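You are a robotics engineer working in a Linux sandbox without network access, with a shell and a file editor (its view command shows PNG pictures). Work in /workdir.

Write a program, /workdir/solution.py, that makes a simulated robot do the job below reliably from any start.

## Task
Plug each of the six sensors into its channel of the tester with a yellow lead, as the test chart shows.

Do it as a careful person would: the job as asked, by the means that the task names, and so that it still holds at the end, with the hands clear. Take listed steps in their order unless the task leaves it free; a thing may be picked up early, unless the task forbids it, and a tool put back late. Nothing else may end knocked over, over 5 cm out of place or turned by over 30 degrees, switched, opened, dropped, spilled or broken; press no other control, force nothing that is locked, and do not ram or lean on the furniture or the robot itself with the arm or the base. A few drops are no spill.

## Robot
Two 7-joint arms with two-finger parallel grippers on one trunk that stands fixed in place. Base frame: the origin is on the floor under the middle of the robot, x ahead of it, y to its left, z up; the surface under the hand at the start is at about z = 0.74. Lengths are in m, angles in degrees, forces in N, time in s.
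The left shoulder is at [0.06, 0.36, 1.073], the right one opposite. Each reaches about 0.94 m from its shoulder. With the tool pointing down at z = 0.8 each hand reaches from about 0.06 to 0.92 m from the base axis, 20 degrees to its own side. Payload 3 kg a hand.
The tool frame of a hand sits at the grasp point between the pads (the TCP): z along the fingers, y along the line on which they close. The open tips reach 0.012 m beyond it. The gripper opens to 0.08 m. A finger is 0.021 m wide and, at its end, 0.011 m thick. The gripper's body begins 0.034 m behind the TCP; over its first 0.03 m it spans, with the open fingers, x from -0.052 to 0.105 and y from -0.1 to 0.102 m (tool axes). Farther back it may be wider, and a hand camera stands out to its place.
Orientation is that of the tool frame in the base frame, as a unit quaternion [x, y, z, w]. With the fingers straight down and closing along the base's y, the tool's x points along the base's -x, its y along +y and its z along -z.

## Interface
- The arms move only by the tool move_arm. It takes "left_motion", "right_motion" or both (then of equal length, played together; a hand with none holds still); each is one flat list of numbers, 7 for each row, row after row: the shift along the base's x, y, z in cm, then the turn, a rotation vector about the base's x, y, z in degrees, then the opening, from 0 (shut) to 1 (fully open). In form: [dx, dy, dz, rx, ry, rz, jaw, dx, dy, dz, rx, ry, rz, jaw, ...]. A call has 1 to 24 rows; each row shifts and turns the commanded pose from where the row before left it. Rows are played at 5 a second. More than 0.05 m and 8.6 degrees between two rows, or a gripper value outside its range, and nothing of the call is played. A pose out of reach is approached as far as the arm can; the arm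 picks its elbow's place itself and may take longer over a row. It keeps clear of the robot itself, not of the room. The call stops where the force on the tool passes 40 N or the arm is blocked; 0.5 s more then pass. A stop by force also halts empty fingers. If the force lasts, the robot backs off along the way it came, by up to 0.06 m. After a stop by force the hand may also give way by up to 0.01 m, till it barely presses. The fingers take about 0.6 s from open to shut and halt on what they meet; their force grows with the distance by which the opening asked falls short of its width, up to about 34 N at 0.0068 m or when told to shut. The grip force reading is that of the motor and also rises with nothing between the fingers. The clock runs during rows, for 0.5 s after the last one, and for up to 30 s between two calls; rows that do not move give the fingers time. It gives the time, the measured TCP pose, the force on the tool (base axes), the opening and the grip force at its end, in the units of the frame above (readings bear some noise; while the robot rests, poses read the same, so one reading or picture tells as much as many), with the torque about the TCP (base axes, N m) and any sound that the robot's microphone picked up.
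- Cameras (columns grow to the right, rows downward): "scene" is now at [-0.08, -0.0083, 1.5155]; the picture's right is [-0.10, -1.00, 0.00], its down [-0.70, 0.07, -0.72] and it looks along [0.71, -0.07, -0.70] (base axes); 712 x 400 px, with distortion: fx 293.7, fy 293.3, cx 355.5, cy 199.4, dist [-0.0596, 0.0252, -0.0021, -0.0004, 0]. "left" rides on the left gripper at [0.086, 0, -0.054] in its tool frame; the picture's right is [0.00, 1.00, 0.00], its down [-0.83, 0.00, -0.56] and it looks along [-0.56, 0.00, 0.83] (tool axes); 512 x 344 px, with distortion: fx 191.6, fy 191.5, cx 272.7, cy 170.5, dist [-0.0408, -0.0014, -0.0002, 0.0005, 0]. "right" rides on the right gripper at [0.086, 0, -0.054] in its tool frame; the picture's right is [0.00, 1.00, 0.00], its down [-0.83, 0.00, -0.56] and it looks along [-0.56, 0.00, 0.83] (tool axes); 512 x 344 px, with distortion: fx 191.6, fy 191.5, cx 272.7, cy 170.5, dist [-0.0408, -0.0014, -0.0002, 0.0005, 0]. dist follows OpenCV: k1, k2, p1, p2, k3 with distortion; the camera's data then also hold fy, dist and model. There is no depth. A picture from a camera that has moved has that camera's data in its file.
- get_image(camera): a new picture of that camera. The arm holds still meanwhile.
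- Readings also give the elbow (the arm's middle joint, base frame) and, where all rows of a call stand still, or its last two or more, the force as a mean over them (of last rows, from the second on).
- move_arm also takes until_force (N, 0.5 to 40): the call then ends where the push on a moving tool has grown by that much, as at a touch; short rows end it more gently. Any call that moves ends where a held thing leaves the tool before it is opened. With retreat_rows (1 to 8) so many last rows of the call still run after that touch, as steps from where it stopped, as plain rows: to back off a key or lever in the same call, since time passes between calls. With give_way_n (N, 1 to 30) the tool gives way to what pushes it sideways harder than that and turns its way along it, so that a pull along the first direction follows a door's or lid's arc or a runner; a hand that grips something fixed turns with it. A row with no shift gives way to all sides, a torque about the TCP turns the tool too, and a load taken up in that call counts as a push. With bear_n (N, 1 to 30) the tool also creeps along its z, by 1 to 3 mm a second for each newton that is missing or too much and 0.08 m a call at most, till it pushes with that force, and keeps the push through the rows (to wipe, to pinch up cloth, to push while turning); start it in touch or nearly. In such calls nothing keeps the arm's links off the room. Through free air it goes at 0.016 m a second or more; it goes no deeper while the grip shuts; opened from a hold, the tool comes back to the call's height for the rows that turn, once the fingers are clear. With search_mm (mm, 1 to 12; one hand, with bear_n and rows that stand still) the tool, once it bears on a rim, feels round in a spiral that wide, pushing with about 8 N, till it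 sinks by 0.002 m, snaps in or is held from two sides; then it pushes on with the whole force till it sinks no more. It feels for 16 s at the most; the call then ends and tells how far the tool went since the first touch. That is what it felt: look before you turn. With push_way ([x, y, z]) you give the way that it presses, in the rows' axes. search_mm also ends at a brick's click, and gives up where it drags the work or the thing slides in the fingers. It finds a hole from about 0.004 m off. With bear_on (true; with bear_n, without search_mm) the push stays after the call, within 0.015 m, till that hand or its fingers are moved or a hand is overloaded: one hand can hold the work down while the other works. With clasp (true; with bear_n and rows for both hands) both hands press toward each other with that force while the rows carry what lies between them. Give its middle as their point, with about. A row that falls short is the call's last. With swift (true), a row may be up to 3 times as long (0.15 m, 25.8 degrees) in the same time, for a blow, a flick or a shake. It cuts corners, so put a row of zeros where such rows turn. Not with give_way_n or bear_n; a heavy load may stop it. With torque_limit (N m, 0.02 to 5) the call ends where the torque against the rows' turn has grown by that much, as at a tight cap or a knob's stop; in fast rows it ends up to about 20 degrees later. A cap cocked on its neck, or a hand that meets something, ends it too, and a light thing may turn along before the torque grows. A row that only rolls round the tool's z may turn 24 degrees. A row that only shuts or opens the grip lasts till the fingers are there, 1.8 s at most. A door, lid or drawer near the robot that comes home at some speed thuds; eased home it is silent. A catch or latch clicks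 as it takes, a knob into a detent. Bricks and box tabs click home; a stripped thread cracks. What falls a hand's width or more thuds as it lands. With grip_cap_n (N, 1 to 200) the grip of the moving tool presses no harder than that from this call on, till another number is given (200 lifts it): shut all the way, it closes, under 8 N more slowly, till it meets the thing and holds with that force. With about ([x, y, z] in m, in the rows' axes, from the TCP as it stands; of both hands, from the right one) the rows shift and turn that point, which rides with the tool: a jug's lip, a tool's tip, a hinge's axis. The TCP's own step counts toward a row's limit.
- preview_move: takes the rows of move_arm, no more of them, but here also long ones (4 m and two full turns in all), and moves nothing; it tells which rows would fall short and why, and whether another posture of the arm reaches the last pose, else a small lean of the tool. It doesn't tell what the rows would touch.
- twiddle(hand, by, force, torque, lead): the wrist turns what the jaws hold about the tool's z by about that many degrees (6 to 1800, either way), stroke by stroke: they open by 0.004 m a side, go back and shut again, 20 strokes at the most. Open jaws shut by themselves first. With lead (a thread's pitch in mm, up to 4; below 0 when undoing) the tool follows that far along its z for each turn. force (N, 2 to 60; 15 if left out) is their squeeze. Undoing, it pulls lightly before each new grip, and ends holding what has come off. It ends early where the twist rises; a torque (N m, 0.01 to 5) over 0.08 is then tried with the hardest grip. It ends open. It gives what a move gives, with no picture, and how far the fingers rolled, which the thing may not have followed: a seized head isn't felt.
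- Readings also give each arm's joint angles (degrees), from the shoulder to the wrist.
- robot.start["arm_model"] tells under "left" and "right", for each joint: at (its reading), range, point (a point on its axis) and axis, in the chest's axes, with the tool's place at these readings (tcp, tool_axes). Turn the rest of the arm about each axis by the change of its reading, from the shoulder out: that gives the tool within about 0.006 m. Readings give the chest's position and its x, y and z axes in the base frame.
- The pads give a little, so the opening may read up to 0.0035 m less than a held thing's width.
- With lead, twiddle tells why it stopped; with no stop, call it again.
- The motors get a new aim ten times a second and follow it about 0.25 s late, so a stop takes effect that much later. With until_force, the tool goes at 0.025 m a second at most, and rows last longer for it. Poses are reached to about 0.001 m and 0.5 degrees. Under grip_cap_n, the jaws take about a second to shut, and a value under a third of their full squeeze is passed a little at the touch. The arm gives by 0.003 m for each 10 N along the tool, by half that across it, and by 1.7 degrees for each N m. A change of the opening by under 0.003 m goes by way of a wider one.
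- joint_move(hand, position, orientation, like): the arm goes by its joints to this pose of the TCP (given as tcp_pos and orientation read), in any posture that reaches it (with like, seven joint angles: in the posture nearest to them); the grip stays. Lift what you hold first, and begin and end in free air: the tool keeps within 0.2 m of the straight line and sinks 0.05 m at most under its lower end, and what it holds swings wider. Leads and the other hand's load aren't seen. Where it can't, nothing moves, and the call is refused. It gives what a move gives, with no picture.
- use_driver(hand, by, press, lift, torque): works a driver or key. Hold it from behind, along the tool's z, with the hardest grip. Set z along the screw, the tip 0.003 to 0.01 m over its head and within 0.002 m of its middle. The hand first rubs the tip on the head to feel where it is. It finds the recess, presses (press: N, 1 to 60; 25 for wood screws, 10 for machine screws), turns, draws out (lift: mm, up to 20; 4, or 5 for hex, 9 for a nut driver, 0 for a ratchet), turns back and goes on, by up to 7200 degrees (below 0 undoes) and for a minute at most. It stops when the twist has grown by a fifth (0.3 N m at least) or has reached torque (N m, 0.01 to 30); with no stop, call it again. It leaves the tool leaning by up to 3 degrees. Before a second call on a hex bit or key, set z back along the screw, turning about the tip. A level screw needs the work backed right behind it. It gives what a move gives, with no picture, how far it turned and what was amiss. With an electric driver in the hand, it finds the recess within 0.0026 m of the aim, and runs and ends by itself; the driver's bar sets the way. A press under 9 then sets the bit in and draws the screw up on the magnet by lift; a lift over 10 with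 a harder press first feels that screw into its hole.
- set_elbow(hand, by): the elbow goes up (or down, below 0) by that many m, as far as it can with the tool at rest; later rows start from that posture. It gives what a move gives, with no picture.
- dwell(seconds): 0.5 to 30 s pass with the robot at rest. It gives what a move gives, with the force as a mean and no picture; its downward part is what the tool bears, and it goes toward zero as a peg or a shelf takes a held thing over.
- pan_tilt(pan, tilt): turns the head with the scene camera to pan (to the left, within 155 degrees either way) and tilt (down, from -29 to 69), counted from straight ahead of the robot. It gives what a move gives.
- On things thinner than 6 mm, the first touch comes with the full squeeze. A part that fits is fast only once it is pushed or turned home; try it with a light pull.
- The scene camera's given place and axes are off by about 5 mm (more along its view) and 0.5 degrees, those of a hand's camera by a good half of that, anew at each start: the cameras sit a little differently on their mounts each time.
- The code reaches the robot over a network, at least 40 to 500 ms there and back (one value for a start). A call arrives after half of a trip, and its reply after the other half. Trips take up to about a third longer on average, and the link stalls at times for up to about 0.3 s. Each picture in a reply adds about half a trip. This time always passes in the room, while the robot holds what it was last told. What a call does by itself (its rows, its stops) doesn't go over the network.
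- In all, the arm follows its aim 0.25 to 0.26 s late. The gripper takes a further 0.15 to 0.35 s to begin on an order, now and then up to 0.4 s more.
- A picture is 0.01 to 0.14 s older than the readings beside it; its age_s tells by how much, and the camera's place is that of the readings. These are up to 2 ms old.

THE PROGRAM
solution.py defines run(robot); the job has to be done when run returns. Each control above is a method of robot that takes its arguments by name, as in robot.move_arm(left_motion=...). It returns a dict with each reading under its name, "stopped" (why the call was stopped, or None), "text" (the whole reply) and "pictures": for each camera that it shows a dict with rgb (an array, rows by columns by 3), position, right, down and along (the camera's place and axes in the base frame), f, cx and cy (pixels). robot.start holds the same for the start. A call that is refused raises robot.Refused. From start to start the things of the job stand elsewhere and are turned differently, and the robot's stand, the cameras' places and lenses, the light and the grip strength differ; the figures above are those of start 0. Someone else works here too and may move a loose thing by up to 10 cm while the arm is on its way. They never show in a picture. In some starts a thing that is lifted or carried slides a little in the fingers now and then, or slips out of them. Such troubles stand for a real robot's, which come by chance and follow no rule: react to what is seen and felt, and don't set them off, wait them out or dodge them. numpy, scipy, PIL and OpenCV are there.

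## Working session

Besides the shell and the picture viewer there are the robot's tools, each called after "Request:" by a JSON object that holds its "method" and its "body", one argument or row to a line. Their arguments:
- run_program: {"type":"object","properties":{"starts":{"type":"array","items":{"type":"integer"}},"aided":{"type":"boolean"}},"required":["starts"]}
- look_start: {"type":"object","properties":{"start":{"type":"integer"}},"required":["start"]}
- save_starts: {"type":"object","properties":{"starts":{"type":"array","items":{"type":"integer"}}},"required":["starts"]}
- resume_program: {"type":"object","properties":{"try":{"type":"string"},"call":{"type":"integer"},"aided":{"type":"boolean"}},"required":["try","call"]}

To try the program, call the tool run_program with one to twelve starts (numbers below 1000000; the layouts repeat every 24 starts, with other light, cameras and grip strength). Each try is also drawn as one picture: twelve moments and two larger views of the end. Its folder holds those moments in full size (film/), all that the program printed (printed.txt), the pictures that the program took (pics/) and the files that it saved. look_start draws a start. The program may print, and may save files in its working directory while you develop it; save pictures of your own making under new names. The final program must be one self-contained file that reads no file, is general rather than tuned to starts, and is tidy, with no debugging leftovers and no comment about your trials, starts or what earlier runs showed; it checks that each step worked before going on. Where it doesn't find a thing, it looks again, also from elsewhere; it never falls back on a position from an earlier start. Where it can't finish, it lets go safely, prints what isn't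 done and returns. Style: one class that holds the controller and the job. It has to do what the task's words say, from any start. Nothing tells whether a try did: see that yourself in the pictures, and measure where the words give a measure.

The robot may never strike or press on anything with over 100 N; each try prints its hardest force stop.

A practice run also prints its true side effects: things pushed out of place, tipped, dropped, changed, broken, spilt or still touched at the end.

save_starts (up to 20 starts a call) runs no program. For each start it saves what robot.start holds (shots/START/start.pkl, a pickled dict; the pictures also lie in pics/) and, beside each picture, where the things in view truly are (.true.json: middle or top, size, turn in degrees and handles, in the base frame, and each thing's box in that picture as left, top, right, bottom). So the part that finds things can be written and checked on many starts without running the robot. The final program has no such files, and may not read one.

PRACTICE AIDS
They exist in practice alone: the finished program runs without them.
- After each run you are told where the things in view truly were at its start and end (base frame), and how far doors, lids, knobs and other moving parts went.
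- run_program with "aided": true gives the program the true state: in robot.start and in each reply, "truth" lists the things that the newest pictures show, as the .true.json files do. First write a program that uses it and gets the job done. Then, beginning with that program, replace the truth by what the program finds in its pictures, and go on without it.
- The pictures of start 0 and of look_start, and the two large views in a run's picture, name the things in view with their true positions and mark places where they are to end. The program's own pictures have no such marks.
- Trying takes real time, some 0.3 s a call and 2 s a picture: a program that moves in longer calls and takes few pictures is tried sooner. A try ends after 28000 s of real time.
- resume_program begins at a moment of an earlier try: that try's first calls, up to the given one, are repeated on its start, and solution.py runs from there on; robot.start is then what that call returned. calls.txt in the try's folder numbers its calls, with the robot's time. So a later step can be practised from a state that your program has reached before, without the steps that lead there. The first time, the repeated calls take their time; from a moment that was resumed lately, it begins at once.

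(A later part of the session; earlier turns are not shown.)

Request:
{"method": "run_program", "body": {
  "starts": [5028,5029,5030,5031,5032,5033,5034,5035,5036,5037,5038,5039],
  "aided": false
}}

```text
start 5028: the program ran to its end; ended at 1011 s after 389 calls; force stops 0; side effects: none; picture: runs/053_start5028/film.png
truly, at the start (base frame, m): test lead middle [0.664, 0.307, 0.744]; test plug middle [0.578, 0.224, 0.747], turned -14.0 degrees; test plug middle [0.617, 0.197, 0.747], turned 14.0 degrees; test lead middle [0.731, 0.327, 0.745]; test plug middle [0.696, 0.212, 0.747], turned -27.0 degrees; test plug middle [0.742, 0.208, 0.747], turned -161.0 degrees; test lead middle [0.791, 0.282, 0.744]; test plug middle [0.804, 0.163, 0.747], turned 154.0 degrees; test plug middle [0.85, 0.177, 0.747], turned -175.0 degrees; test lead middle [0.641, -0.366, 0.744]; test plug middle [0.573, -0.267, 0.747], turned 12.0 degrees; test plug middle [0.617, -0.249, 0.747], turned -31.0 degrees; test lead middle [0.715, -0.367, 0.744]; test plug middle [0.71, -0.248, 0.747], turned -28.0 degrees; test plug middle [0.757, -0.255, 0.747], turned 175.0 degrees; test lead middle [0.811, -0.363, 0.743]
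truly, at the end (base frame, m): test lead middle [0.701, 0.024, 0.824]; test plug middle [0.651, 0.09, 0.818], turned -90.0 degrees; test plug middle [0.78, -0.006, 0.817], turned -91.0 degrees; test lead middle [0.695, 0.11, 0.876]; test plug middle [0.65, 0.042, 0.817], turned 0.0 degrees; test plug middle [0.78, 0.09, 0.817], turned -91.0 degrees; test lead middle [0.716, -0.022, 0.82]; test plug middle [0.65, -0.054, 0.817], turned -90.0 degrees; test plug middle [0.78, 0.043, 0.818], turned -93.0 degrees; test lead middle [0.718, -0.096, 0.812]; test plug middle [0.65, -0.15, 0.817], turned 89.0 degrees; test plug middle [0.78, -0.054, 0.817], turned 90.0 degrees; test lead middle [0.72, -0.036, 0.814]; test plug middle [0.651, -0.006, 0.818], turned 90.0 degrees; test plug middle [0.78, -0.102, 0.817], turned 91.0 degrees; test lead middle [0.718, -0.101, 0.814]
All six sensors are connected.

start 5029: the program ran to its end; ended at 764 s after 343 calls; force stops 0; side effects: none; picture: runs/053_start5029/film.png
truly, at the start (base frame, m): test lead middle [0.594, 0.295, 0.743]; test plug middle [0.589, 0.175, 0.747], turned 105.0 degrees; test plug middle [0.636, 0.183, 0.747], turned 85.0 degrees; test lead middle [0.677, 0.32, 0.743]; test plug middle [0.705, 0.203, 0.747], turned 122.0 degrees; test plug middle [0.749, 0.224, 0.747], turned 101.0 degrees; test lead middle [0.781, 0.295, 0.743]; test plug middle [0.798, 0.176, 0.747], turned 116.0 degrees; test plug middle [0.843, 0.192, 0.747], turned 95.0 degrees; test lead middle [0.582, -0.343, 0.743]; test plug middle [0.598, -0.225, 0.747], turned -103.0 degrees; test plug middle [0.643, -0.241, 0.747], turned -122.0 degrees; test lead middle [0.755, -0.375, 0.743]; test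 plug middle [0.719, -0.261, 0.747], turned -78.0 degrees; test plug middle [0.767, -0.256, 0.747], turned -97.0 degrees; test lead middle [0.892, -0.333, 0.743]
truly, at the end (base frame, m): test lead middle [0.718, 0.038, 0.813]; test plug middle [0.65, 0.09, 0.817], turned -90.0 degrees; test plug middle [0.78, -0.006, 0.817], turned -91.0 degrees; test lead middle [0.719, -0.026, 0.817]; test plug middle [0.65, -0.054, 0.817], turned -89.0 degrees; test plug middle [0.78, 0.042, 0.817], turned -91.0 degrees; test lead middle [0.718, 0.043, 0.814]; test plug middle [0.65, 0.042, 0.817], turned -90.0 degrees; test plug middle [0.78, 0.09, 0.817], turned -91.0 degrees; test lead middle [0.719, -0.099, 0.813]; test plug middle [0.65, -0.15, 0.817], turned 90.0 degrees; test plug middle [0.78, -0.055, 0.817], turned 90.0 degrees; test lead middle [0.719, -0.038, 0.814]; test plug middle [0.65, -0.006, 0.817], turned 90.0 degrees; test plug middle [0.78, -0.102, 0.817], turned 91.0 degrees; test lead middle [0.728, -0.068, 0.897]
All six sensors are connected.

start 5030: the program ran to its end; ended at 890 s after 340 calls; force stops 0; side effects: none; picture: runs/053_start5030/film.png
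truly, at the start (base frame, m): test lead middle [0.571, 0.329, 0.743]; test plug middle [0.572, 0.209, 0.747], turned 108.0 degrees; test plug middle [0.619, 0.219, 0.747], turned 88.0 degrees; test lead middle [0.699, 0.331, 0.743]; test plug middle [0.674, 0.214, 0.747], turned 96.0 degrees; test plug middle [0.722, 0.214, 0.747], turned 76.0 degrees; test lead middle [0.859, 0.313, 0.743]; test plug middle [0.878, 0.195, 0.747], turned 117.0 degrees; test plug middle [0.923, 0.212, 0.747], turned 96.0 degrees; test lead middle [0.603, -0.408, 0.743]; test plug middle [0.585, -0.29, 0.747], turned -85.0 degrees; test plug middle [0.633, -0.292, 0.747], turned 87.0 degrees; test lead middle [0.686, -0.328, 0.743]; test plug middle [0.62, -0.224, 0.747], turned 135.0 degrees; test plug middle [0.668, -0.22, 0.747], turned -88.0 degrees; test lead middle [0.81, -0.396, 0.743]
truly, at the end (base frame, m): test lead middle [0.705, 0.025, 0.823]; test plug middle [0.65, 0.09, 0.817], turned -91.0 degrees; test plug middle [0.78, -0.006, 0.817], turned -91.0 degrees; test lead middle [0.717, -0.023, 0.82]; test plug middle [0.65, -0.054, 0.817], turned -90.0 degrees; test plug middle [0.78, 0.043, 0.817], turned -92.0 degrees; test lead middle [0.728, 0.004, 0.89]; test plug middle [0.78, 0.091, 0.817], turned -91.0 degrees; test plug middle [0.65, 0.042, 0.817], turned -90.0 degrees; test lead middle [0.718, -0.039, 0.814]; test plug middle [0.65, -0.006, 0.817], turned 90.0 degrees; test plug middle [0.78, -0.102, 0.817], turned 91.0 degrees; test lead middle [0.709, -0.095, 0.819]; test plug middle [0.651, -0.15, 0.818], turned 91.0 degrees; test plug middle [0.78, -0.054, 0.817], turned 91.0 degrees; test lead middle [0.715, -0.098, 0.818]
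All six sensors are connected.

start 5031: the program ran to its end; ended at 734 s after 345 calls; force stops 0; side effects: none; picture: runs/053_start5031/film.png
truly, at the start (base frame, m): test lead middle [0.624, 0.298, 0.743]; test plug middle [0.6, 0.18, 0.747], turned 96.0 degrees; test plug middle [0.648, 0.18, 0.747], turned 76.0 degrees; test lead middle [0.731, 0.345, 0.743]; test plug middle [0.687, 0.234, 0.747], turned 78.0 degrees; test plug middle [0.734, 0.225, 0.747], turned 69.0 degrees; test lead middle [0.805, 0.347, 0.743]; test plug middle [0.794, 0.231, 0.747], turned 109.0 degrees; test plug middle [0.841, 0.231, 0.747], turned -73.0 degrees; test lead middle [0.625, -0.353, 0.743]; test plug middle [0.605, -0.236, 0.747], turned -86.0 degrees; test plug middle [0.653, -0.237, 0.747], turned -105.0 degrees; test lead middle [0.748, -0.393, 0.743]; test plug middle [0.712, -0.279, 0.747], turned -78.0 degrees; test plug middle [0.76, -0.274, 0.747], turned -97.0 degrees; test lead middle [0.883, -0.379, 0.743]
truly, at the end (base frame, m): test lead middle [0.719, 0.038, 0.813]; test plug middle [0.65, 0.09, 0.817], turned -90.0 degrees; test plug middle [0.78, -0.006, 0.817], turned -91.0 degrees; test lead middle [0.719, -0.026, 0.817]; test plug middle [0.65, -0.054, 0.817], turned -90.0 degrees; test plug middle [0.78, 0.042, 0.817], turned -92.0 degrees; test lead middle [0.717, 0.043, 0.814]; test plug middle [0.65, 0.042, 0.817], turned -90.0 degrees; test plug middle [0.78, 0.09, 0.817], turned -91.0 degrees; test lead middle [0.719, -0.099, 0.812]; test plug middle [0.65, -0.15, 0.817], turned 90.0 degrees; test plug middle [0.78, -0.054, 0.817], turned 90.0 degrees; test lead middle [0.72, -0.039, 0.815]; test plug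 middle [0.65, -0.006, 0.817], turned 90.0 degrees; test plug middle [0.78, -0.103, 0.817], turned 90.0 degrees; test lead middle [0.718, -0.102, 0.814]
All six sensors are connected.

start 5032: the program ran to its end; ended at 793 s after 347 calls; force stops 0; side effects: none; picture: runs/053_start5032/film.png
truly, at the start (base frame, m): test lead middle [0.617, 0.298, 0.743]; test plug middle [0.612, 0.178, 0.747], turned 105.0 degrees; test plug middle [0.659, 0.186, 0.747], turned 85.0 degrees; test lead middle [0.753, 0.305, 0.743]; test plug middle [0.717, 0.191, 0.747], turned 90.0 degrees; test plug middle [0.765, 0.186, 0.747], turned 70.0 degrees; test lead middle [0.852, 0.334, 0.743]; test plug middle [0.801, 0.225, 0.747], turned 83.0 degrees; test plug middle [0.848, 0.214, 0.747], turned 63.0 degrees; test lead middle [0.653, -0.353, 0.743]; test plug middle [0.618, -0.238, 0.747], turned -79.0 degrees; test plug middle [0.666, -0.234, 0.747], turned -98.0 degrees; test lead middle [0.743, -0.349, 0.743]; test plug middle [0.709, -0.234, 0.747], turned -79.0 degrees; test plug middle [0.757, -0.231, 0.747], turned -98.0 degrees; test lead middle [0.895, -0.393, 0.743]
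truly, at the end (base frame, m): test lead middle [0.704, 0.026, 0.823]; test plug middle [0.65, 0.09, 0.817], turned -89.0 degrees; test plug middle [0.78, -0.006, 0.817], turned -91.0 degrees; test lead middle [0.717, -0.025, 0.819]; test plug middle [0.65, -0.054, 0.817], turned -90.0 degrees; test plug middle [0.78, 0.042, 0.817], turned -92.0 degrees; test lead middle [0.73, 0.006, 0.893]; test plug middle [0.78, 0.09, 0.817], turned -90.0 degrees; test plug middle [0.65, 0.042, 0.817], turned -90.0 degrees; test lead middle [0.718, -0.099, 0.812]; test plug middle [0.651, -0.15, 0.817], turned 90.0 degrees; test plug middle [0.779, -0.055, 0.818], turned 91.0 degrees; test lead middle [0.719, -0.04, 0.816]; test plug middle [0.65, -0.006, 0.817], turned 90.0 degrees; test plug middle [0.78, -0.103, 0.818], turned 91.0 degrees; test lead middle [0.726, -0.064, 0.892]
All six sensors are connected.

start 5033: the program ran to its end; ended at 825 s after 334 calls; force stops 0; side effects: none; picture: runs/053_start5033/film.png
truly, at the start (base frame, m): test lead middle [0.658, 0.354, 0.743]; test plug middle [0.618, 0.242, 0.747], turned 88.0 degrees; test plug middle [0.665, 0.235, 0.747], turned 68.0 degrees; test lead middle [0.771, 0.337, 0.743]; test plug middle [0.711, 0.233, 0.747], turned 78.0 degrees; test plug middle [0.757, 0.218, 0.747], turned 57.0 degrees; test lead middle [0.862, 0.32, 0.743]; test plug middle [0.814, 0.21, 0.747], turned 84.0 degrees; test plug middle [0.861, 0.2, 0.747], turned 63.0 degrees; test lead middle [0.628, -0.393, 0.743]; test plug middle [0.605, -0.276, 0.747], turned -84.0 degrees; test plug middle [0.653, -0.277, 0.747], turned -103.0 degrees; test lead middle [0.762, -0.386, 0.744]; test plug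 middle [0.709, -0.279, 0.747], turned 42.0 degrees; test plug middle [0.756, -0.266, 0.747], turned -76.0 degrees; test lead middle [0.797, -0.348, 0.743]
truly, at the end (base frame, m): test lead middle [0.718, 0.038, 0.813]; test plug middle [0.65, 0.09, 0.817], turned -91.0 degrees; test plug middle [0.78, -0.006, 0.818], turned -90.0 degrees; test lead middle [0.721, -0.026, 0.815]; test plug middle [0.651, -0.054, 0.818], turned -90.0 degrees; test plug middle [0.78, 0.041, 0.818], turned -91.0 degrees; test lead middle [0.717, 0.044, 0.814]; test plug middle [0.65, 0.042, 0.817], turned -90.0 degrees; test plug middle [0.78, 0.09, 0.817], turned -90.0 degrees; test lead middle [0.718, -0.097, 0.812]; test plug middle [0.65, -0.15, 0.817], turned 90.0 degrees; test plug middle [0.78, -0.053, 0.818], turned 90.0 degrees; test lead middle [0.718, -0.102, 0.814]; test plug middle [0.65, -0.102, 0.817], turned 90.0 degrees; test plug middle [0.78, -0.15, 0.817], turned 90.0 degrees; test lead middle [0.72, -0.036, 0.814]
All six sensors are connected.

start 5034: the program ran to its end; ended at 814 s after 348 calls; force stops 0; side effects: none; picture: runs/053_start5034/film.png
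truly, at the start (base frame, m): test lead middle [0.608, 0.319, 0.743]; test plug middle [0.612, 0.199, 0.747], turned 110.0 degrees; test plug middle [0.658, 0.21, 0.747], turned 89.0 degrees; test lead middle [0.721, 0.271, 0.743]; test plug middle [0.711, 0.151, 0.747], turned 103.0 degrees; test plug middle [0.759, 0.157, 0.747], turned 83.0 degrees; test lead middle [0.783, 0.343, 0.743]; test plug middle [0.774, 0.224, 0.747], turned 103.0 degrees; test plug middle [0.821, 0.23, 0.747], turned 83.0 degrees; test lead middle [0.619, -0.375, 0.743]; test plug middle [0.58, -0.262, 0.747], turned -58.0 degrees; test plug middle [0.626, -0.256, 0.747], turned -150.0 degrees; test lead middle [0.669, -0.355, 0.745]; test plug middle [0.67, -0.234, 0.747], turned -157.0 degrees; test plug middle [0.717, -0.246, 0.747], turned 178.0 degrees; test lead middle [0.806, -0.37, 0.743]
truly, at the end (base frame, m): test lead middle [0.716, 0.038, 0.816]; test plug middle [0.65, 0.09, 0.817], turned -90.0 degrees; test plug middle [0.78, -0.005, 0.818], turned -91.0 degrees; test lead middle [0.72, -0.024, 0.817]; test plug middle [0.651, -0.054, 0.817], turned -90.0 degrees; test plug middle [0.78, 0.043, 0.817], turned -91.0 degrees; test lead middle [0.717, 0.042, 0.814]; test plug middle [0.65, 0.042, 0.817], turned -90.0 degrees; test plug middle [0.78, 0.09, 0.817], turned -91.0 degrees; test lead middle [0.719, -0.039, 0.814]; test plug middle [0.65, -0.006, 0.817], turned 90.0 degrees; test plug middle [0.78, -0.102, 0.817], turned 92.0 degrees; test lead middle [0.719, -0.099, 0.812]; test plug middle [0.651, -0.15, 0.817], turned 90.0 degrees; test plug middle [0.78, -0.054, 0.817], turned 91.0 degrees; test lead middle [0.719, -0.102, 0.813]
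All six sensors are connected.

start 5035: the program ran to its end; ended at 771 s after 343 calls; force stops 0; side effects: none; picture: runs/053_start5035/film.png
truly, at the start (base frame, m): test lead middle [0.623, 0.333, 0.743]; test plug middle [0.587, 0.219, 0.747], turned 90.0 degrees; test plug middle [0.635, 0.214, 0.747], turned 70.0 degrees; test lead middle [0.736, 0.327, 0.743]; test plug middle [0.7, 0.213, 0.747], turned 90.0 degrees; test plug middle [0.747, 0.208, 0.747], turned 70.0 degrees; test lead middle [0.817, 0.323, 0.743]; test plug middle [0.815, 0.204, 0.747], turned 107.0 degrees; test plug middle [0.862, 0.213, 0.747], turned 86.0 degrees; test lead middle [0.612, -0.356, 0.743]; test plug middle [0.609, -0.237, 0.747], turned -94.0 degrees; test plug middle [0.656, -0.245, 0.747], turned -113.0 degrees; test lead middle [0.713, -0.349, 0.743]; test plug middle [0.711, -0.23, 0.747], turned -94.0 degrees; test plug middle [0.758, -0.239, 0.747], turned -113.0 degrees; test lead middle [0.873, -0.384, 0.743]
truly, at the end (base frame, m): test lead middle [0.714, 0.034, 0.813]; test plug middle [0.65, 0.09, 0.817], turned -90.0 degrees; test plug middle [0.78, -0.005, 0.817], turned -89.0 degrees; test lead middle [0.716, -0.024, 0.817]; test plug middle [0.649, -0.055, 0.818], turned -90.0 degrees; test plug middle [0.78, 0.042, 0.817], turned -90.0 degrees; test lead middle [0.717, 0.042, 0.816]; test plug middle [0.65, 0.042, 0.817], turned -90.0 degrees; test plug middle [0.78, 0.09, 0.817], turned -91.0 degrees; test lead middle [0.718, -0.099, 0.812]; test plug middle [0.65, -0.15, 0.817], turned 90.0 degrees; test plug middle [0.78, -0.054, 0.817], turned 91.0 degrees; test lead middle [0.719, -0.037, 0.815]; test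 plug middle [0.65, -0.006, 0.817], turned 90.0 degrees; test plug middle [0.78, -0.102, 0.817], turned 90.0 degrees; test lead middle [0.718, -0.103, 0.814]
All six sensors are connected.

start 5036: the program ran to its end; ended at 851 s after 351 calls; force stops 0; side effects: none; picture: runs/053_start5036/film.png
truly, at the start (base frame, m): test lead middle [0.654, 0.316, 0.743]; test plug middle [0.593, 0.214, 0.747], turned 77.0 degrees; test plug middle [0.638, 0.198, 0.747], turned 56.0 degrees; test lead middle [0.735, 0.273, 0.743]; test plug middle [0.721, 0.154, 0.747], turned 101.0 degrees; test plug middle [0.768, 0.158, 0.747], turned 81.0 degrees; test lead middle [0.849, 0.329, 0.743]; test plug middle [0.839, 0.21, 0.747], turned 103.0 degrees; test plug middle [0.886, 0.215, 0.747], turned 83.0 degrees; test lead middle [0.582, -0.351, 0.743]; test plug middle [0.567, -0.233, 0.747], turned -89.0 degrees; test plug middle [0.615, -0.237, 0.747], turned -108.0 degrees; test lead middle [0.754, -0.395, 0.743]; test plug middle [0.71, -0.278, 0.747], turned 121.0 degrees; test plug middle [0.757, -0.282, 0.747], turned -81.0 degrees; test lead middle [0.822, -0.359, 0.743]
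truly, at the end (base frame, m): test lead middle [0.716, 0.037, 0.816]; test plug middle [0.65, 0.09, 0.817], turned -90.0 degrees; test plug middle [0.78, -0.007, 0.817], turned -91.0 degrees; test lead middle [0.718, -0.022, 0.816]; test plug middle [0.65, -0.054, 0.817], turned -90.0 degrees; test plug middle [0.78, 0.042, 0.817], turned -91.0 degrees; test lead middle [0.718, 0.041, 0.814]; test plug middle [0.65, 0.042, 0.817], turned -90.0 degrees; test plug middle [0.78, 0.09, 0.817], turned -91.0 degrees; test lead middle [0.719, -0.1, 0.813]; test plug middle [0.65, -0.15, 0.817], turned 90.0 degrees; test plug middle [0.78, -0.055, 0.818], turned 91.0 degrees; test lead middle [0.721, -0.037, 0.814]; test plug middle [0.651, -0.006, 0.817], turned 90.0 degrees; test plug middle [0.78, -0.102, 0.817], turned 92.0 degrees; test lead middle [0.719, -0.101, 0.813]
All six sensors are connected.

start 5037: the program ran to its end; ended at 863 s after 352 calls; force stops 0; side effects: none; picture: runs/053_start5037/film.png
truly, at the start (base frame, m): test lead middle [0.642, 0.283, 0.743]; test plug middle [0.587, 0.177, 0.747], turned 81.0 degrees; test plug middle [0.633, 0.164, 0.747], turned 60.0 degrees; test lead middle [0.772, 0.313, 0.743]; test plug middle [0.717, 0.206, 0.747], turned 80.0 degrees; test plug middle [0.763, 0.193, 0.747], turned 63.0 degrees; test lead middle [0.857, 0.288, 0.743]; test plug middle [0.87, 0.169, 0.747], turned 113.0 degrees; test plug middle [0.915, 0.183, 0.747], turned 95.0 degrees; test lead middle [0.539, -0.312, 0.741]; test plug middle [0.584, -0.201, 0.747], turned -72.0 degrees; test plug middle [0.624, -0.228, 0.747], turned -40.0 degrees; test lead middle [0.746, -0.352, 0.744]; test plug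 middle [0.681, -0.25, 0.747], turned -9.0 degrees; test plug middle [0.728, -0.234, 0.747], turned 88.0 degrees; test lead middle [0.747, -0.372, 0.745]
truly, at the end (base frame, m): test lead middle [0.702, 0.027, 0.824]; test plug middle [0.65, 0.09, 0.817], turned -90.0 degrees; test plug middle [0.78, -0.006, 0.817], turned -91.0 degrees; test lead middle [0.715, -0.021, 0.82]; test plug middle [0.65, -0.054, 0.817], turned -90.0 degrees; test plug middle [0.78, 0.042, 0.817], turned -91.0 degrees; test lead middle [0.732, 0.006, 0.891]; test plug middle [0.781, 0.091, 0.818], turned -92.0 degrees; test plug middle [0.65, 0.042, 0.817], turned -90.0 degrees; test lead middle [0.719, -0.098, 0.812]; test plug middle [0.65, -0.15, 0.817], turned 90.0 degrees; test plug middle [0.78, -0.054, 0.817], turned 90.0 degrees; test lead middle [0.732, -0.061, 0.882]; test plug middle [0.78, -0.15, 0.817], turned 91.0 degrees; test plug middle [0.65, -0.102, 0.817], turned 90.0 degrees; test lead middle [0.719, -0.035, 0.815]
All six sensors are connected.

start 5038: the program ran to its end; ended at 742 s after 342 calls; force stops 0; side effects: none; picture: runs/053_start5038/film.png
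truly, at the start (base frame, m): test lead middle [0.544, 0.321, 0.742]; test plug middle [0.58, 0.207, 0.747], turned 118.0 degrees; test plug middle [0.622, 0.23, 0.747], turned 31.0 degrees; test lead middle [0.654, 0.28, 0.743]; test plug middle [0.679, 0.163, 0.747], turned 121.0 degrees; test plug middle [0.723, 0.182, 0.747], turned 98.0 degrees; test lead middle [0.76, 0.322, 0.743]; test plug middle [0.791, 0.206, 0.747], turned 123.0 degrees; test plug middle [0.834, 0.228, 0.747], turned 102.0 degrees; test lead middle [0.611, -0.352, 0.744]; test plug middle [0.598, -0.23, 0.747], turned 16.0 degrees; test plug middle [0.646, -0.241, 0.747], turned -131.0 degrees; test lead middle [0.672, -0.386, 0.744]; test plug middle [0.706, -0.281, 0.747], turned -121.0 degrees; test plug middle [0.753, -0.288, 0.747], turned 84.0 degrees; test lead middle [0.85, -0.369, 0.743]
truly, at the end (base frame, m): test lead middle [0.718, 0.037, 0.813]; test plug middle [0.65, 0.089, 0.818], turned -90.0 degrees; test plug middle [0.78, -0.006, 0.817], turned -91.0 degrees; test lead middle [0.72, -0.025, 0.817]; test plug middle [0.65, -0.054, 0.817], turned -90.0 degrees; test plug middle [0.78, 0.042, 0.817], turned -92.0 degrees; test lead middle [0.719, 0.042, 0.814]; test plug middle [0.651, 0.042, 0.817], turned -90.0 degrees; test plug middle [0.78, 0.09, 0.817], turned -91.0 degrees; test lead middle [0.715, -0.093, 0.812]; test plug middle [0.65, -0.15, 0.817], turned 90.0 degrees; test plug middle [0.78, -0.055, 0.817], turned 91.0 degrees; test lead middle [0.73, -0.061, 0.879]; test plug middle [0.65, -0.102, 0.817], turned -90.0 degrees; test plug middle [0.78, -0.149, 0.818], turned -90.0 degrees; test lead middle [0.719, -0.038, 0.814]
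All six sensors are connected.

start 5039: the program ran to its end; ended at 822 s after 361 calls; force stops 0; side effects: none; picture: runs/053_start5039/film.png
truly, at the start (base frame, m): test lead middle [0.617, 0.368, 0.744]; test plug middle [0.632, 0.25, 0.747], turned 64.0 degrees; test plug middle [0.676, 0.265, 0.747], turned 112.0 degrees; test lead middle [0.675, 0.312, 0.743]; test plug middle [0.674, 0.193, 0.747], turned 144.0 degrees; test plug middle [0.721, 0.201, 0.747], turned 78.0 degrees; test lead middle [0.863, 0.325, 0.743]; test plug middle [0.797, 0.225, 0.747], turned 75.0 degrees; test plug middle [0.842, 0.207, 0.747], turned 54.0 degrees; test lead middle [0.679, -0.382, 0.744]; test plug middle [0.606, -0.289, 0.747], turned -166.0 degrees; test plug middle [0.646, -0.268, 0.747], turned -155.0 degrees; test lead middle [0.743, -0.415, 0.744]; test plug middle [0.718, -0.299, 0.747], turned -84.0 degrees; test plug middle [0.766, -0.297, 0.747], turned -172.0 degrees; test lead middle [0.839, -0.406, 0.743]
truly, at the end (base frame, m): test lead middle [0.72, 0.039, 0.814]; test plug middle [0.78, 0.089, 0.817], turned 89.0 degrees; test plug middle [0.65, 0.042, 0.817], turned 89.0 degrees; test lead middle [0.718, 0.036, 0.813]; test plug middle [0.651, 0.09, 0.817], turned -91.0 degrees; test plug middle [0.78, -0.006, 0.817], turned -91.0 degrees; test lead middle [0.72, -0.026, 0.817]; test plug middle [0.65, -0.054, 0.817], turned -90.0 degrees; test plug middle [0.78, 0.041, 0.817], turned -91.0 degrees; test lead middle [0.712, -0.088, 0.812]; test plug middle [0.65, -0.15, 0.817], turned 90.0 degrees; test plug middle [0.78, -0.053, 0.817], turned 91.0 degrees; test lead middle [0.73, -0.061, 0.878]; test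 plug middle [0.651, -0.102, 0.817], turned -89.0 degrees; test plug middle [0.78, -0.149, 0.818], turned -89.0 degrees; test lead middle [0.719, -0.038, 0.813]
All six sensors are connected.
```

```bash
cd /workdir; head -5 runs/053_start5028/calls.txt | cut -c1-300; grep -c "" runs/053_start*/calls.txt; for d in runs/053_*; do echo $d $(grep -c search_mm $d/calls.txt) $(grep -ci "thud" $d/calls.txt) $(grep -ci "pop" $d/calls.txt) $(ls $d/pics | grep -c png); done
```

```text
1 4.6 s move_arm
2 9.7 s move_arm
3 10.1 s get_image
4 10.7 s get_image
5 13.1 s move_arm
runs/053_start5028/calls.txt:389
runs/053_start5029/calls.txt:343
runs/053_start5030/calls.txt:340
runs/053_start5031/calls.txt:345
runs/053_start5032/calls.txt:347
runs/053_start5033/calls.txt:334
runs/053_start5034/calls.txt:348
runs/053_start5035/calls.txt:343
runs/053_start5036/calls.txt:351
runs/053_start5037/calls.txt:352
runs/053_start5038/calls.txt:342
runs/053_start5039/calls.txt:361
runs/053_start5028 0 0 0 62
runs/053_start5029 0 0 0 57
runs/053_start5030 0 0 0 57
runs/053_start5031 0 0 0 57
runs/053_start5032 0 0 0 57
runs/053_start5033 0 0 0 57
runs/053_start5034 0 0 0 57
runs/053_start5035 0 0 0 57
runs/053_start5036 0 0 0 57
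runs/053_start5037 0 0 0 57
runs/053_start5038 0 0 0 57
runs/053_start5039 0 0 0 61
```

Request:
{"method": "run_program", "body": {
  "starts": [5016,5017,5018,5019,5020,5021,5022,5023,5024,5025,5026,5027],
  "aided": false
}}

```text
start 5016: the program ran to its end; ended at 992 s after 416 calls; force stops 0; side effects: none; picture: runs/054_start5016/film.png
truly, at the start (base frame, m): test lead middle [0.631, 0.305, 0.745]; test plug middle [0.576, 0.197, 0.747], turned -12.0 degrees; test plug middle [0.623, 0.188, 0.747], turned 3.0 degrees; test lead middle [0.691, 0.323, 0.743]; test plug middle [0.705, 0.205, 0.747], turned 115.0 degrees; test plug middle [0.748, 0.218, 0.747], turned 81.0 degrees; test lead middle [0.838, 0.327, 0.743]; test plug middle [0.813, 0.21, 0.747], turned 96.0 degrees; test plug middle [0.861, 0.209, 0.747], turned 76.0 degrees; test lead middle [0.556, -0.323, 0.743]; test plug middle [0.569, -0.205, 0.747], turned -56.0 degrees; test plug middle [0.615, -0.22, 0.747], turned -95.0 degrees; test lead middle [0.739, -0.351, 0.743]; test plug middle [0.721, -0.233, 0.747], turned -87.0 degrees; test plug middle [0.769, -0.235, 0.747], turned -106.0 degrees; test lead middle [0.818, -0.364, 0.743]
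truly, at the end (base frame, m): test lead middle [0.731, 0.074, 0.835]; test plug middle [0.65, 0.09, 0.817], turned -90.0 degrees; test plug middle [0.779, -0.006, 0.818], turned 3.0 degrees; test lead middle [0.719, -0.019, 0.819]; test plug middle [0.65, -0.054, 0.817], turned -90.0 degrees; test plug middle [0.78, 0.042, 0.817], turned -91.0 degrees; test lead middle [0.728, -0.001, 0.886]; test plug middle [0.78, 0.089, 0.818], turned -91.0 degrees; test plug middle [0.65, 0.042, 0.817], turned -91.0 degrees; test lead middle [0.718, -0.099, 0.812]; test plug middle [0.65, -0.15, 0.817], turned 90.0 degrees; test plug middle [0.78, -0.055, 0.818], turned 91.0 degrees; test lead middle [0.718, -0.039, 0.814]; test plug middle [0.651, -0.006, 0.817], turned 90.0 degrees; test plug middle [0.78, -0.102, 0.817], turned 91.0 degrees; test lead middle [0.718, -0.102, 0.813]
All six sensors are connected.

start 5017: the program ran to its end; ended at 773 s after 352 calls; force stops 0; side effects: none; picture: runs/054_start5017/film.png
truly, at the start (base frame, m): test lead middle [0.719, 0.388, 0.743]; test plug middle [0.672, 0.278, 0.747], turned 97.0 degrees; test plug middle [0.719, 0.269, 0.747], turned -48.0 degrees; test lead middle [0.698, 0.297, 0.744]; test plug middle [0.667, 0.183, 0.747], turned 69.0 degrees; test plug middle [0.715, 0.181, 0.747], turned 91.0 degrees; test lead middle [0.841, 0.346, 0.743]; test plug middle [0.798, 0.234, 0.747], turned 87.0 degrees; test plug middle [0.845, 0.226, 0.747], turned 66.0 degrees; test lead middle [0.55, -0.361, 0.742]; test plug middle [0.578, -0.245, 0.747], turned -67.0 degrees; test plug middle [0.621, -0.265, 0.747], turned -47.0 degrees; test lead middle [0.679, -0.362, 0.743]; test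 plug middle [0.666, -0.244, 0.747], turned -89.0 degrees; test plug middle [0.714, -0.248, 0.747], turned -108.0 degrees; test lead middle [0.83, -0.391, 0.743]
truly, at the end (base frame, m): test lead middle [0.701, 0.039, 0.837]; test plug middle [0.65, 0.042, 0.817], turned -90.0 degrees; test plug middle [0.78, 0.089, 0.817], turned -92.0 degrees; test lead middle [0.717, -0.025, 0.818]; test plug middle [0.65, -0.054, 0.817], turned -90.0 degrees; test plug middle [0.78, 0.042, 0.817], turned -92.0 degrees; test lead middle [0.701, 0.033, 0.834]; test plug middle [0.65, 0.09, 0.817], turned -90.0 degrees; test plug middle [0.78, -0.006, 0.817], turned -92.0 degrees; test lead middle [0.719, -0.097, 0.812]; test plug middle [0.65, -0.15, 0.817], turned 90.0 degrees; test plug middle [0.78, -0.054, 0.817], turned 91.0 degrees; test lead middle [0.719, -0.034, 0.816]; test plug middle [0.65, -0.006, 0.817], turned 90.0 degrees; test plug middle [0.78, -0.102, 0.817], turned 90.0 degrees; test lead middle [0.718, -0.102, 0.814]
All six sensors are connected.

start 5018: the program ran to its end; ended at 741 s after 340 calls; force stops 0; side effects: none; picture: runs/054_start5018/film.png
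truly, at the start (base frame, m): test lead middle [0.569, 0.279, 0.743]; test plug middle [0.564, 0.159, 0.747], turned 105.0 degrees; test plug middle [0.611, 0.167, 0.747], turned 85.0 degrees; test lead middle [0.757, 0.339, 0.744]; test plug middle [0.69, 0.238, 0.747], turned 78.0 degrees; test plug middle [0.736, 0.223, 0.747], turned 68.0 degrees; test lead middle [0.781, 0.317, 0.744]; test plug middle [0.811, 0.198, 0.747], turned 9.0 degrees; test plug middle [0.855, 0.227, 0.747], turned 41.0 degrees; test lead middle [0.646, -0.394, 0.743]; test plug middle [0.592, -0.287, 0.747], turned -67.0 degrees; test plug middle [0.638, -0.274, 0.747], turned -90.0 degrees; test lead middle [0.72, -0.363, 0.743]; test plug middle [0.697, -0.241, 0.747], turned -62.0 degrees; test plug middle [0.746, -0.252, 0.747], turned -109.0 degrees; test lead middle [0.801, -0.381, 0.743]
truly, at the end (base frame, m): test lead middle [0.718, 0.039, 0.813]; test plug middle [0.65, 0.09, 0.817], turned -90.0 degrees; test plug middle [0.78, -0.006, 0.817], turned -91.0 degrees; test lead middle [0.721, 0.003, 0.862]; test plug middle [0.65, 0.042, 0.817], turned 180.0 degrees; test plug middle [0.78, 0.09, 0.817], turned 0.0 degrees; test lead middle [0.718, -0.024, 0.816]; test plug middle [0.65, -0.054, 0.817], turned -90.0 degrees; test plug middle [0.78, 0.042, 0.817], turned -92.0 degrees; test lead middle [0.718, -0.099, 0.812]; test plug middle [0.65, -0.15, 0.817], turned 90.0 degrees; test plug middle [0.78, -0.054, 0.817], turned 89.0 degrees; test lead middle [0.719, -0.036, 0.815]; test plug middle [0.65, -0.006, 0.817], turned 90.0 degrees; test plug middle [0.78, -0.102, 0.817], turned 90.0 degrees; test lead middle [0.719, -0.103, 0.814]
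All six sensors are connected.

start 5019: the program ran to its end; ended at 790 s after 341 calls; force stops 0; side effects: none; picture: runs/054_start5019/film.png
truly, at the start (base frame, m): test lead middle [0.662, 0.319, 0.744]; test plug middle [0.616, 0.203, 0.747], turned -35.0 degrees; test plug middle [0.663, 0.206, 0.747], turned 68.0 degrees; test lead middle [0.716, 0.323, 0.744]; test plug middle [0.7, 0.205, 0.747], turned -177.0 degrees; test plug middle [0.746, 0.208, 0.747], turned 174.0 degrees; test lead middle [0.854, 0.339, 0.743]; test plug middle [0.826, 0.223, 0.747], turned 94.0 degrees; test plug middle [0.874, 0.221, 0.747], turned 74.0 degrees; test lead middle [0.78, -0.443, 0.744]; test plug middle [0.725, -0.329, 0.747], turned 70.0 degrees; test plug middle [0.779, -0.331, 0.747], turned -72.0 degrees; test lead middle [0.675, -0.368, 0.743]; test plug middle [0.673, -0.249, 0.747], turned -93.0 degrees; test plug middle [0.72, -0.258, 0.747], turned -115.0 degrees; test lead middle [0.818, -0.36, 0.743]
truly, at the end (base frame, m): test lead middle [0.73, 0.0, 0.883]; test plug middle [0.78, 0.09, 0.817], turned -90.0 degrees; test plug middle [0.65, 0.042, 0.817], turned -90.0 degrees; test lead middle [0.718, 0.038, 0.813]; test plug middle [0.651, 0.091, 0.818], turned -90.0 degrees; test plug middle [0.78, -0.006, 0.817], turned -91.0 degrees; test lead middle [0.72, -0.024, 0.817]; test plug middle [0.651, -0.054, 0.817], turned -90.0 degrees; test plug middle [0.78, 0.042, 0.817], turned -92.0 degrees; test lead middle [0.719, -0.103, 0.813]; test plug middle [0.65, -0.102, 0.817], turned 90.0 degrees; test plug middle [0.78, -0.15, 0.817], turned 92.0 degrees; test lead middle [0.719, -0.099, 0.812]; test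 plug middle [0.65, -0.15, 0.817], turned 90.0 degrees; test plug middle [0.78, -0.054, 0.817], turned 92.0 degrees; test lead middle [0.719, -0.037, 0.814]
All six sensors are connected.

start 5020: the program ran to its end; ended at 766 s after 357 calls; force stops 0; side effects: none; picture: runs/054_start5020/film.png
truly, at the start (base frame, m): test lead middle [0.609, 0.318, 0.743]; test plug middle [0.594, 0.2, 0.747], turned 100.0 degrees; test plug middle [0.641, 0.203, 0.747], turned 80.0 degrees; test lead middle [0.726, 0.342, 0.743]; test plug middle [0.702, 0.225, 0.747], turned 96.0 degrees; test plug middle [0.75, 0.225, 0.747], turned 76.0 degrees; test lead middle [0.84, 0.305, 0.743]; test plug middle [0.863, 0.188, 0.747], turned 119.0 degrees; test plug middle [0.907, 0.206, 0.747], turned 99.0 degrees; test lead middle [0.619, -0.348, 0.743]; test plug middle [0.583, -0.234, 0.747], turned -78.0 degrees; test plug middle [0.631, -0.229, 0.747], turned -97.0 degrees; test lead middle [0.751, -0.341, 0.743]; test plug middle [0.697, -0.235, 0.747], turned -69.0 degrees; test plug middle [0.743, -0.222, 0.747], turned -88.0 degrees; test lead middle [0.886, -0.368, 0.743]
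truly, at the end (base frame, m): test lead middle [0.719, 0.035, 0.813]; test plug middle [0.651, 0.09, 0.817], turned -90.0 degrees; test plug middle [0.78, -0.007, 0.818], turned -91.0 degrees; test lead middle [0.719, -0.025, 0.818]; test plug middle [0.65, -0.054, 0.817], turned -90.0 degrees; test plug middle [0.78, 0.042, 0.817], turned -91.0 degrees; test lead middle [0.718, 0.041, 0.814]; test plug middle [0.65, 0.042, 0.817], turned -90.0 degrees; test plug middle [0.78, 0.089, 0.818], turned -91.0 degrees; test lead middle [0.719, -0.099, 0.813]; test plug middle [0.65, -0.15, 0.817], turned 90.0 degrees; test plug middle [0.78, -0.054, 0.817], turned 91.0 degrees; test lead middle [0.718, -0.038, 0.814]; test plug middle [0.65, -0.006, 0.817], turned 90.0 degrees; test plug middle [0.78, -0.102, 0.817], turned 90.0 degrees; test lead middle [0.719, -0.102, 0.814]
All six sensors are connected.

start 5021: the program ran to its end; ended at 853 s after 344 calls; force stops 0; side effects: none; picture: runs/054_start5021/film.png
truly, at the start (base frame, m): test lead middle [0.625, 0.288, 0.743]; test plug middle [0.599, 0.171, 0.747], turned 95.0 degrees; test plug middle [0.647, 0.17, 0.747], turned 75.0 degrees; test lead middle [0.729, 0.291, 0.744]; test plug middle [0.689, 0.179, 0.747], turned 166.0 degrees; test plug middle [0.736, 0.171, 0.747], turned 159.0 degrees; test lead middle [0.784, 0.313, 0.744]; test plug middle [0.818, 0.198, 0.747], turned 127.0 degrees; test plug middle [0.86, 0.221, 0.747], turned 138.0 degrees; test lead middle [0.612, -0.381, 0.743]; test plug middle [0.599, -0.262, 0.747], turned -89.0 degrees; test plug middle [0.647, -0.267, 0.747], turned -108.0 degrees; test lead middle [0.781, -0.341, 0.743]; test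 plug middle [0.701, -0.252, 0.747], turned -54.0 degrees; test plug middle [0.743, -0.227, 0.747], turned -73.0 degrees; test lead middle [0.889, -0.359, 0.743]
truly, at the end (base frame, m): test lead middle [0.703, 0.027, 0.822]; test plug middle [0.65, 0.09, 0.817], turned -90.0 degrees; test plug middle [0.78, -0.006, 0.817], turned -91.0 degrees; test lead middle [0.718, -0.027, 0.823]; test plug middle [0.65, -0.054, 0.817], turned -91.0 degrees; test plug middle [0.78, 0.042, 0.817], turned -92.0 degrees; test lead middle [0.732, 0.003, 0.883]; test plug middle [0.649, 0.042, 0.817], turned 90.0 degrees; test plug middle [0.78, 0.089, 0.817], turned 89.0 degrees; test lead middle [0.719, -0.1, 0.812]; test plug middle [0.65, -0.15, 0.817], turned 90.0 degrees; test plug middle [0.78, -0.054, 0.817], turned 91.0 degrees; test lead middle [0.719, -0.038, 0.816]; test plug middle [0.65, -0.006, 0.817], turned 90.0 degrees; test plug middle [0.78, -0.102, 0.817], turned 91.0 degrees; test lead middle [0.729, -0.061, 0.882]
All six sensors are connected.

start 5022: the program ran to its end; ended at 797 s after 350 calls; force stops 0; side effects: none; picture: runs/054_start5022/film.png
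truly, at the start (base frame, m): test lead middle [0.602, 0.345, 0.743]; test plug middle [0.585, 0.226, 0.747], turned 100.0 degrees; test plug middle [0.633, 0.229, 0.747], turned 79.0 degrees; test lead middle [0.762, 0.313, 0.744]; test plug middle [0.681, 0.225, 0.747], turned 140.0 degrees; test plug middle [0.722, 0.2, 0.747], turned 177.0 degrees; test lead middle [0.788, 0.322, 0.746]; test plug middle [0.766, 0.198, 0.747], turned 88.0 degrees; test plug middle [0.812, 0.213, 0.747], turned 111.0 degrees; test lead middle [0.571, -0.4, 0.743]; test plug middle [0.61, -0.287, 0.747], turned -97.0 degrees; test plug middle [0.651, -0.311, 0.747], turned -126.0 degrees; test lead middle [0.689, -0.343, 0.743]; test plug middle [0.698, -0.224, 0.747], turned -100.0 degrees; test plug middle [0.744, -0.237, 0.747], turned -119.0 degrees; test lead middle [0.835, -0.395, 0.743]
truly, at the end (base frame, m): test lead middle [0.718, 0.037, 0.813]; test plug middle [0.651, 0.09, 0.817], turned -90.0 degrees; test plug middle [0.78, -0.006, 0.817], turned -91.0 degrees; test lead middle [0.717, 0.049, 0.817]; test plug middle [0.78, 0.09, 0.817], turned 89.0 degrees; test plug middle [0.65, 0.042, 0.817], turned 90.0 degrees; test lead middle [0.718, -0.026, 0.815]; test plug middle [0.65, -0.054, 0.817], turned -90.0 degrees; test plug middle [0.78, 0.041, 0.817], turned -90.0 degrees; test lead middle [0.718, -0.098, 0.812]; test plug middle [0.65, -0.15, 0.817], turned 90.0 degrees; test plug middle [0.78, -0.054, 0.817], turned 91.0 degrees; test lead middle [0.719, -0.037, 0.815]; test plug middle [0.65, -0.006, 0.817], turned 91.0 degrees; test plug middle [0.78, -0.103, 0.817], turned 91.0 degrees; test lead middle [0.718, -0.102, 0.814]
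All six sensors are connected.

start 5023: the program ran to its end; ended at 849 s after 391 calls; force stops 0; side effects: none; picture: runs/054_start5023/film.png
truly, at the start (base frame, m): test lead middle [0.624, 0.328, 0.743]; test plug middle [0.614, 0.209, 0.747], turned 89.0 degrees; test plug middle [0.662, 0.215, 0.747], turned 96.0 degrees; test lead middle [0.639, 0.243, 0.744]; test plug middle [0.684, 0.132, 0.747], turned 81.0 degrees; test plug middle [0.724, 0.158, 0.747], turned 23.0 degrees; test lead middle [0.79, 0.32, 0.743]; test plug middle [0.767, 0.202, 0.747], turned 97.0 degrees; test plug middle [0.815, 0.203, 0.747], turned 76.0 degrees; test lead middle [0.648, -0.411, 0.743]; test plug middle [0.616, -0.296, 0.747], turned -80.0 degrees; test plug middle [0.664, -0.293, 0.747], turned -99.0 degrees; test lead middle [0.732, -0.341, 0.743]; test plug middle [0.699, -0.226, 0.747], turned -80.0 degrees; test plug middle [0.747, -0.223, 0.747], turned -99.0 degrees; test lead middle [0.871, -0.334, 0.743]
truly, at the end (base frame, m): test lead middle [0.731, 0.007, 0.886]; test plug middle [0.65, 0.042, 0.817], turned 90.0 degrees; test plug middle [0.78, 0.091, 0.817], turned 89.0 degrees; test lead middle [0.722, -0.03, 0.816]; test plug middle [0.651, -0.054, 0.818], turned -91.0 degrees; test plug middle [0.78, 0.041, 0.818], turned -92.0 degrees; test lead middle [0.717, 0.036, 0.814]; test plug middle [0.65, 0.09, 0.817], turned -90.0 degrees; test plug middle [0.78, -0.007, 0.819], turned -91.0 degrees; test lead middle [0.719, -0.099, 0.812]; test plug middle [0.65, -0.15, 0.817], turned 90.0 degrees; test plug middle [0.78, -0.054, 0.817], turned 91.0 degrees; test lead middle [0.72, -0.037, 0.816]; test plug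 middle [0.65, -0.006, 0.817], turned 90.0 degrees; test plug middle [0.78, -0.102, 0.817], turned 91.0 degrees; test lead middle [0.718, -0.104, 0.814]
All six sensors are connected.

start 5024: the program ran to its end; ended at 884 s after 352 calls; force stops 0; side effects: none; picture: runs/054_start5024/film.png
truly, at the start (base frame, m): test lead middle [0.566, 0.335, 0.743]; test plug middle [0.585, 0.217, 0.747], turned 90.0 degrees; test plug middle [0.63, 0.234, 0.747], turned 85.0 degrees; test lead middle [0.782, 0.289, 0.743]; test plug middle [0.708, 0.195, 0.747], turned 69.0 degrees; test plug middle [0.751, 0.174, 0.747], turned 49.0 degrees; test lead middle [0.866, 0.335, 0.743]; test plug middle [0.835, 0.219, 0.747], turned 93.0 degrees; test plug middle [0.883, 0.216, 0.747], turned 73.0 degrees; test lead middle [0.603, -0.37, 0.743]; test plug middle [0.576, -0.253, 0.747], turned -82.0 degrees; test plug middle [0.624, -0.252, 0.747], turned -101.0 degrees; test lead middle [0.753, -0.34, 0.743]; test plug middle [0.682, -0.25, 0.747], turned -50.0 degrees; test plug middle [0.72, -0.221, 0.747], turned 97.0 degrees; test lead middle [0.842, -0.384, 0.743]
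truly, at the end (base frame, m): test lead middle [0.718, 0.037, 0.813]; test plug middle [0.65, 0.09, 0.817], turned -90.0 degrees; test plug middle [0.78, -0.006, 0.817], turned -91.0 degrees; test lead middle [0.72, -0.025, 0.816]; test plug middle [0.65, -0.054, 0.817], turned -90.0 degrees; test plug middle [0.78, 0.042, 0.817], turned -91.0 degrees; test lead middle [0.719, 0.043, 0.814]; test plug middle [0.651, 0.042, 0.817], turned -89.0 degrees; test plug middle [0.78, 0.09, 0.817], turned -91.0 degrees; test lead middle [0.719, -0.098, 0.812]; test plug middle [0.65, -0.15, 0.817], turned 90.0 degrees; test plug middle [0.78, -0.054, 0.817], turned 90.0 degrees; test lead middle [0.719, -0.038, 0.813]; test plug middle [0.65, -0.006, 0.817], turned 90.0 degrees; test plug middle [0.78, -0.102, 0.817], turned 91.0 degrees; test lead middle [0.719, -0.105, 0.815]
All six sensors are connected.

start 5025: the program ran to its end; ended at 751 s after 348 calls; force stops 0; side effects: none; picture: runs/054_start5025/film.png
truly, at the start (base frame, m): test lead middle [0.654, 0.288, 0.743]; test plug middle [0.58, 0.194, 0.747], turned 70.0 degrees; test plug middle [0.623, 0.172, 0.747], turned 49.0 degrees; test lead middle [0.74, 0.296, 0.743]; test plug middle [0.722, 0.178, 0.747], turned 99.0 degrees; test plug middle [0.77, 0.18, 0.747], turned 79.0 degrees; test lead middle [0.908, 0.324, 0.743]; test plug middle [0.867, 0.212, 0.747], turned 88.0 degrees; test plug middle [0.915, 0.205, 0.747], turned 68.0 degrees; test lead middle [0.674, -0.35, 0.744]; test plug middle [0.599, -0.259, 0.747], turned -158.0 degrees; test plug middle [0.64, -0.235, 0.747], turned -163.0 degrees; test lead middle [0.719, -0.356, 0.744]; test plug middle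 [0.703, -0.235, 0.747], turned -83.0 degrees; test plug middle [0.749, -0.244, 0.747], turned 159.0 degrees; test lead middle [0.835, -0.393, 0.743]
truly, at the end (base frame, m): test lead middle [0.703, 0.027, 0.823]; test plug middle [0.65, 0.09, 0.817], turned -90.0 degrees; test plug middle [0.78, -0.007, 0.818], turned -92.0 degrees; test lead middle [0.716, -0.023, 0.822]; test plug middle [0.65, -0.054, 0.817], turned -90.0 degrees; test plug middle [0.78, 0.042, 0.817], turned -91.0 degrees; test lead middle [0.729, 0.002, 0.888]; test plug middle [0.78, 0.09, 0.817], turned -91.0 degrees; test plug middle [0.65, 0.042, 0.817], turned -89.0 degrees; test lead middle [0.712, -0.089, 0.812]; test plug middle [0.65, -0.15, 0.817], turned 91.0 degrees; test plug middle [0.78, -0.055, 0.817], turned 90.0 degrees; test lead middle [0.728, -0.062, 0.883]; test plug middle [0.65, -0.102, 0.817], turned -89.0 degrees; test plug middle [0.78, -0.149, 0.818], turned -90.0 degrees; test lead middle [0.717, -0.037, 0.814]
All six sensors are connected.

start 5026: the program ran to its end; ended at 743 s after 360 calls; force stops 0; side effects: none; picture: runs/054_start5026/film.png
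truly, at the start (base frame, m): test lead middle [0.603, 0.297, 0.743]; test plug middle [0.588, 0.178, 0.747], turned 100.0 degrees; test plug middle [0.636, 0.181, 0.747], turned 80.0 degrees; test lead middle [0.683, 0.329, 0.743]; test plug middle [0.708, 0.212, 0.747], turned 120.0 degrees; test plug middle [0.752, 0.232, 0.747], turned 100.0 degrees; test lead middle [0.785, 0.295, 0.743]; test plug middle [0.824, 0.182, 0.747], turned 127.0 degrees; test plug middle [0.865, 0.206, 0.747], turned 106.0 degrees; test lead middle [0.607, -0.334, 0.743]; test plug middle [0.587, -0.216, 0.747], turned -86.0 degrees; test plug middle [0.635, -0.218, 0.747], turned -105.0 degrees; test lead middle [0.709, -0.384, 0.744]; test plug middle [0.693, -0.263, 0.747], turned -59.0 degrees; test plug middle [0.739, -0.272, 0.747], turned -90.0 degrees; test lead middle [0.758, -0.361, 0.743]
truly, at the end (base frame, m): test lead middle [0.717, 0.037, 0.813]; test plug middle [0.65, 0.09, 0.817], turned -90.0 degrees; test plug middle [0.78, -0.006, 0.817], turned -92.0 degrees; test lead middle [0.72, -0.025, 0.815]; test plug middle [0.651, -0.054, 0.817], turned -90.0 degrees; test plug middle [0.78, 0.041, 0.818], turned -91.0 degrees; test lead middle [0.718, 0.044, 0.814]; test plug middle [0.65, 0.042, 0.817], turned -91.0 degrees; test plug middle [0.78, 0.09, 0.817], turned -91.0 degrees; test lead middle [0.719, -0.099, 0.812]; test plug middle [0.65, -0.15, 0.817], turned 90.0 degrees; test plug middle [0.78, -0.055, 0.817], turned 89.0 degrees; test lead middle [0.721, -0.104, 0.814]; test plug middle [0.651, -0.102, 0.818], turned 90.0 degrees; test plug middle [0.78, -0.151, 0.817], turned 91.0 degrees; test lead middle [0.72, -0.034, 0.815]
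All six sensors are connected.

start 5027: the program ran to its end; ended at 761 s after 353 calls; force stops 0; side effects: none; picture: runs/054_start5027/film.png
truly, at the start (base frame, m): test lead middle [0.59, 0.322, 0.743]; test plug middle [0.591, 0.202, 0.747], turned 108.0 degrees; test plug middle [0.638, 0.212, 0.747], turned 88.0 degrees; test lead middle [0.713, 0.336, 0.744]; test plug middle [0.704, 0.216, 0.747], turned 34.0 degrees; test plug middle [0.751, 0.222, 0.747], turned 56.0 degrees; test lead middle [0.786, 0.303, 0.743]; test plug middle [0.804, 0.186, 0.747], turned 104.0 degrees; test plug middle [0.85, 0.2, 0.747], turned -178.0 degrees; test lead middle [0.635, -0.37, 0.743]; test plug middle [0.593, -0.258, 0.747], turned -75.0 degrees; test plug middle [0.64, -0.251, 0.747], turned -95.0 degrees; test lead middle [0.686, -0.313, 0.743]; test plug middle [0.688, -0.19, 0.747], turned -173.0 degrees; test plug middle [0.73, -0.213, 0.747], turned -114.0 degrees; test lead middle [0.796, -0.378, 0.743]
truly, at the end (base frame, m): test lead middle [0.715, 0.038, 0.816]; test plug middle [0.65, 0.09, 0.817], turned -90.0 degrees; test plug middle [0.78, -0.005, 0.817], turned -91.0 degrees; test lead middle [0.718, -0.023, 0.817]; test plug middle [0.65, -0.054, 0.817], turned -90.0 degrees; test plug middle [0.78, 0.042, 0.817], turned -91.0 degrees; test lead middle [0.719, 0.042, 0.814]; test plug middle [0.65, 0.042, 0.817], turned -90.0 degrees; test plug middle [0.78, 0.091, 0.817], turned -91.0 degrees; test lead middle [0.719, -0.037, 0.813]; test plug middle [0.65, -0.006, 0.817], turned 90.0 degrees; test plug middle [0.78, -0.102, 0.817], turned 91.0 degrees; test lead middle [0.715, -0.09, 0.813]; test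 plug middle [0.65, -0.15, 0.817], turned 90.0 degrees; test plug middle [0.78, -0.054, 0.817], turned 91.0 degrees; test lead middle [0.718, -0.1, 0.816]
All six sensors are connected.
```

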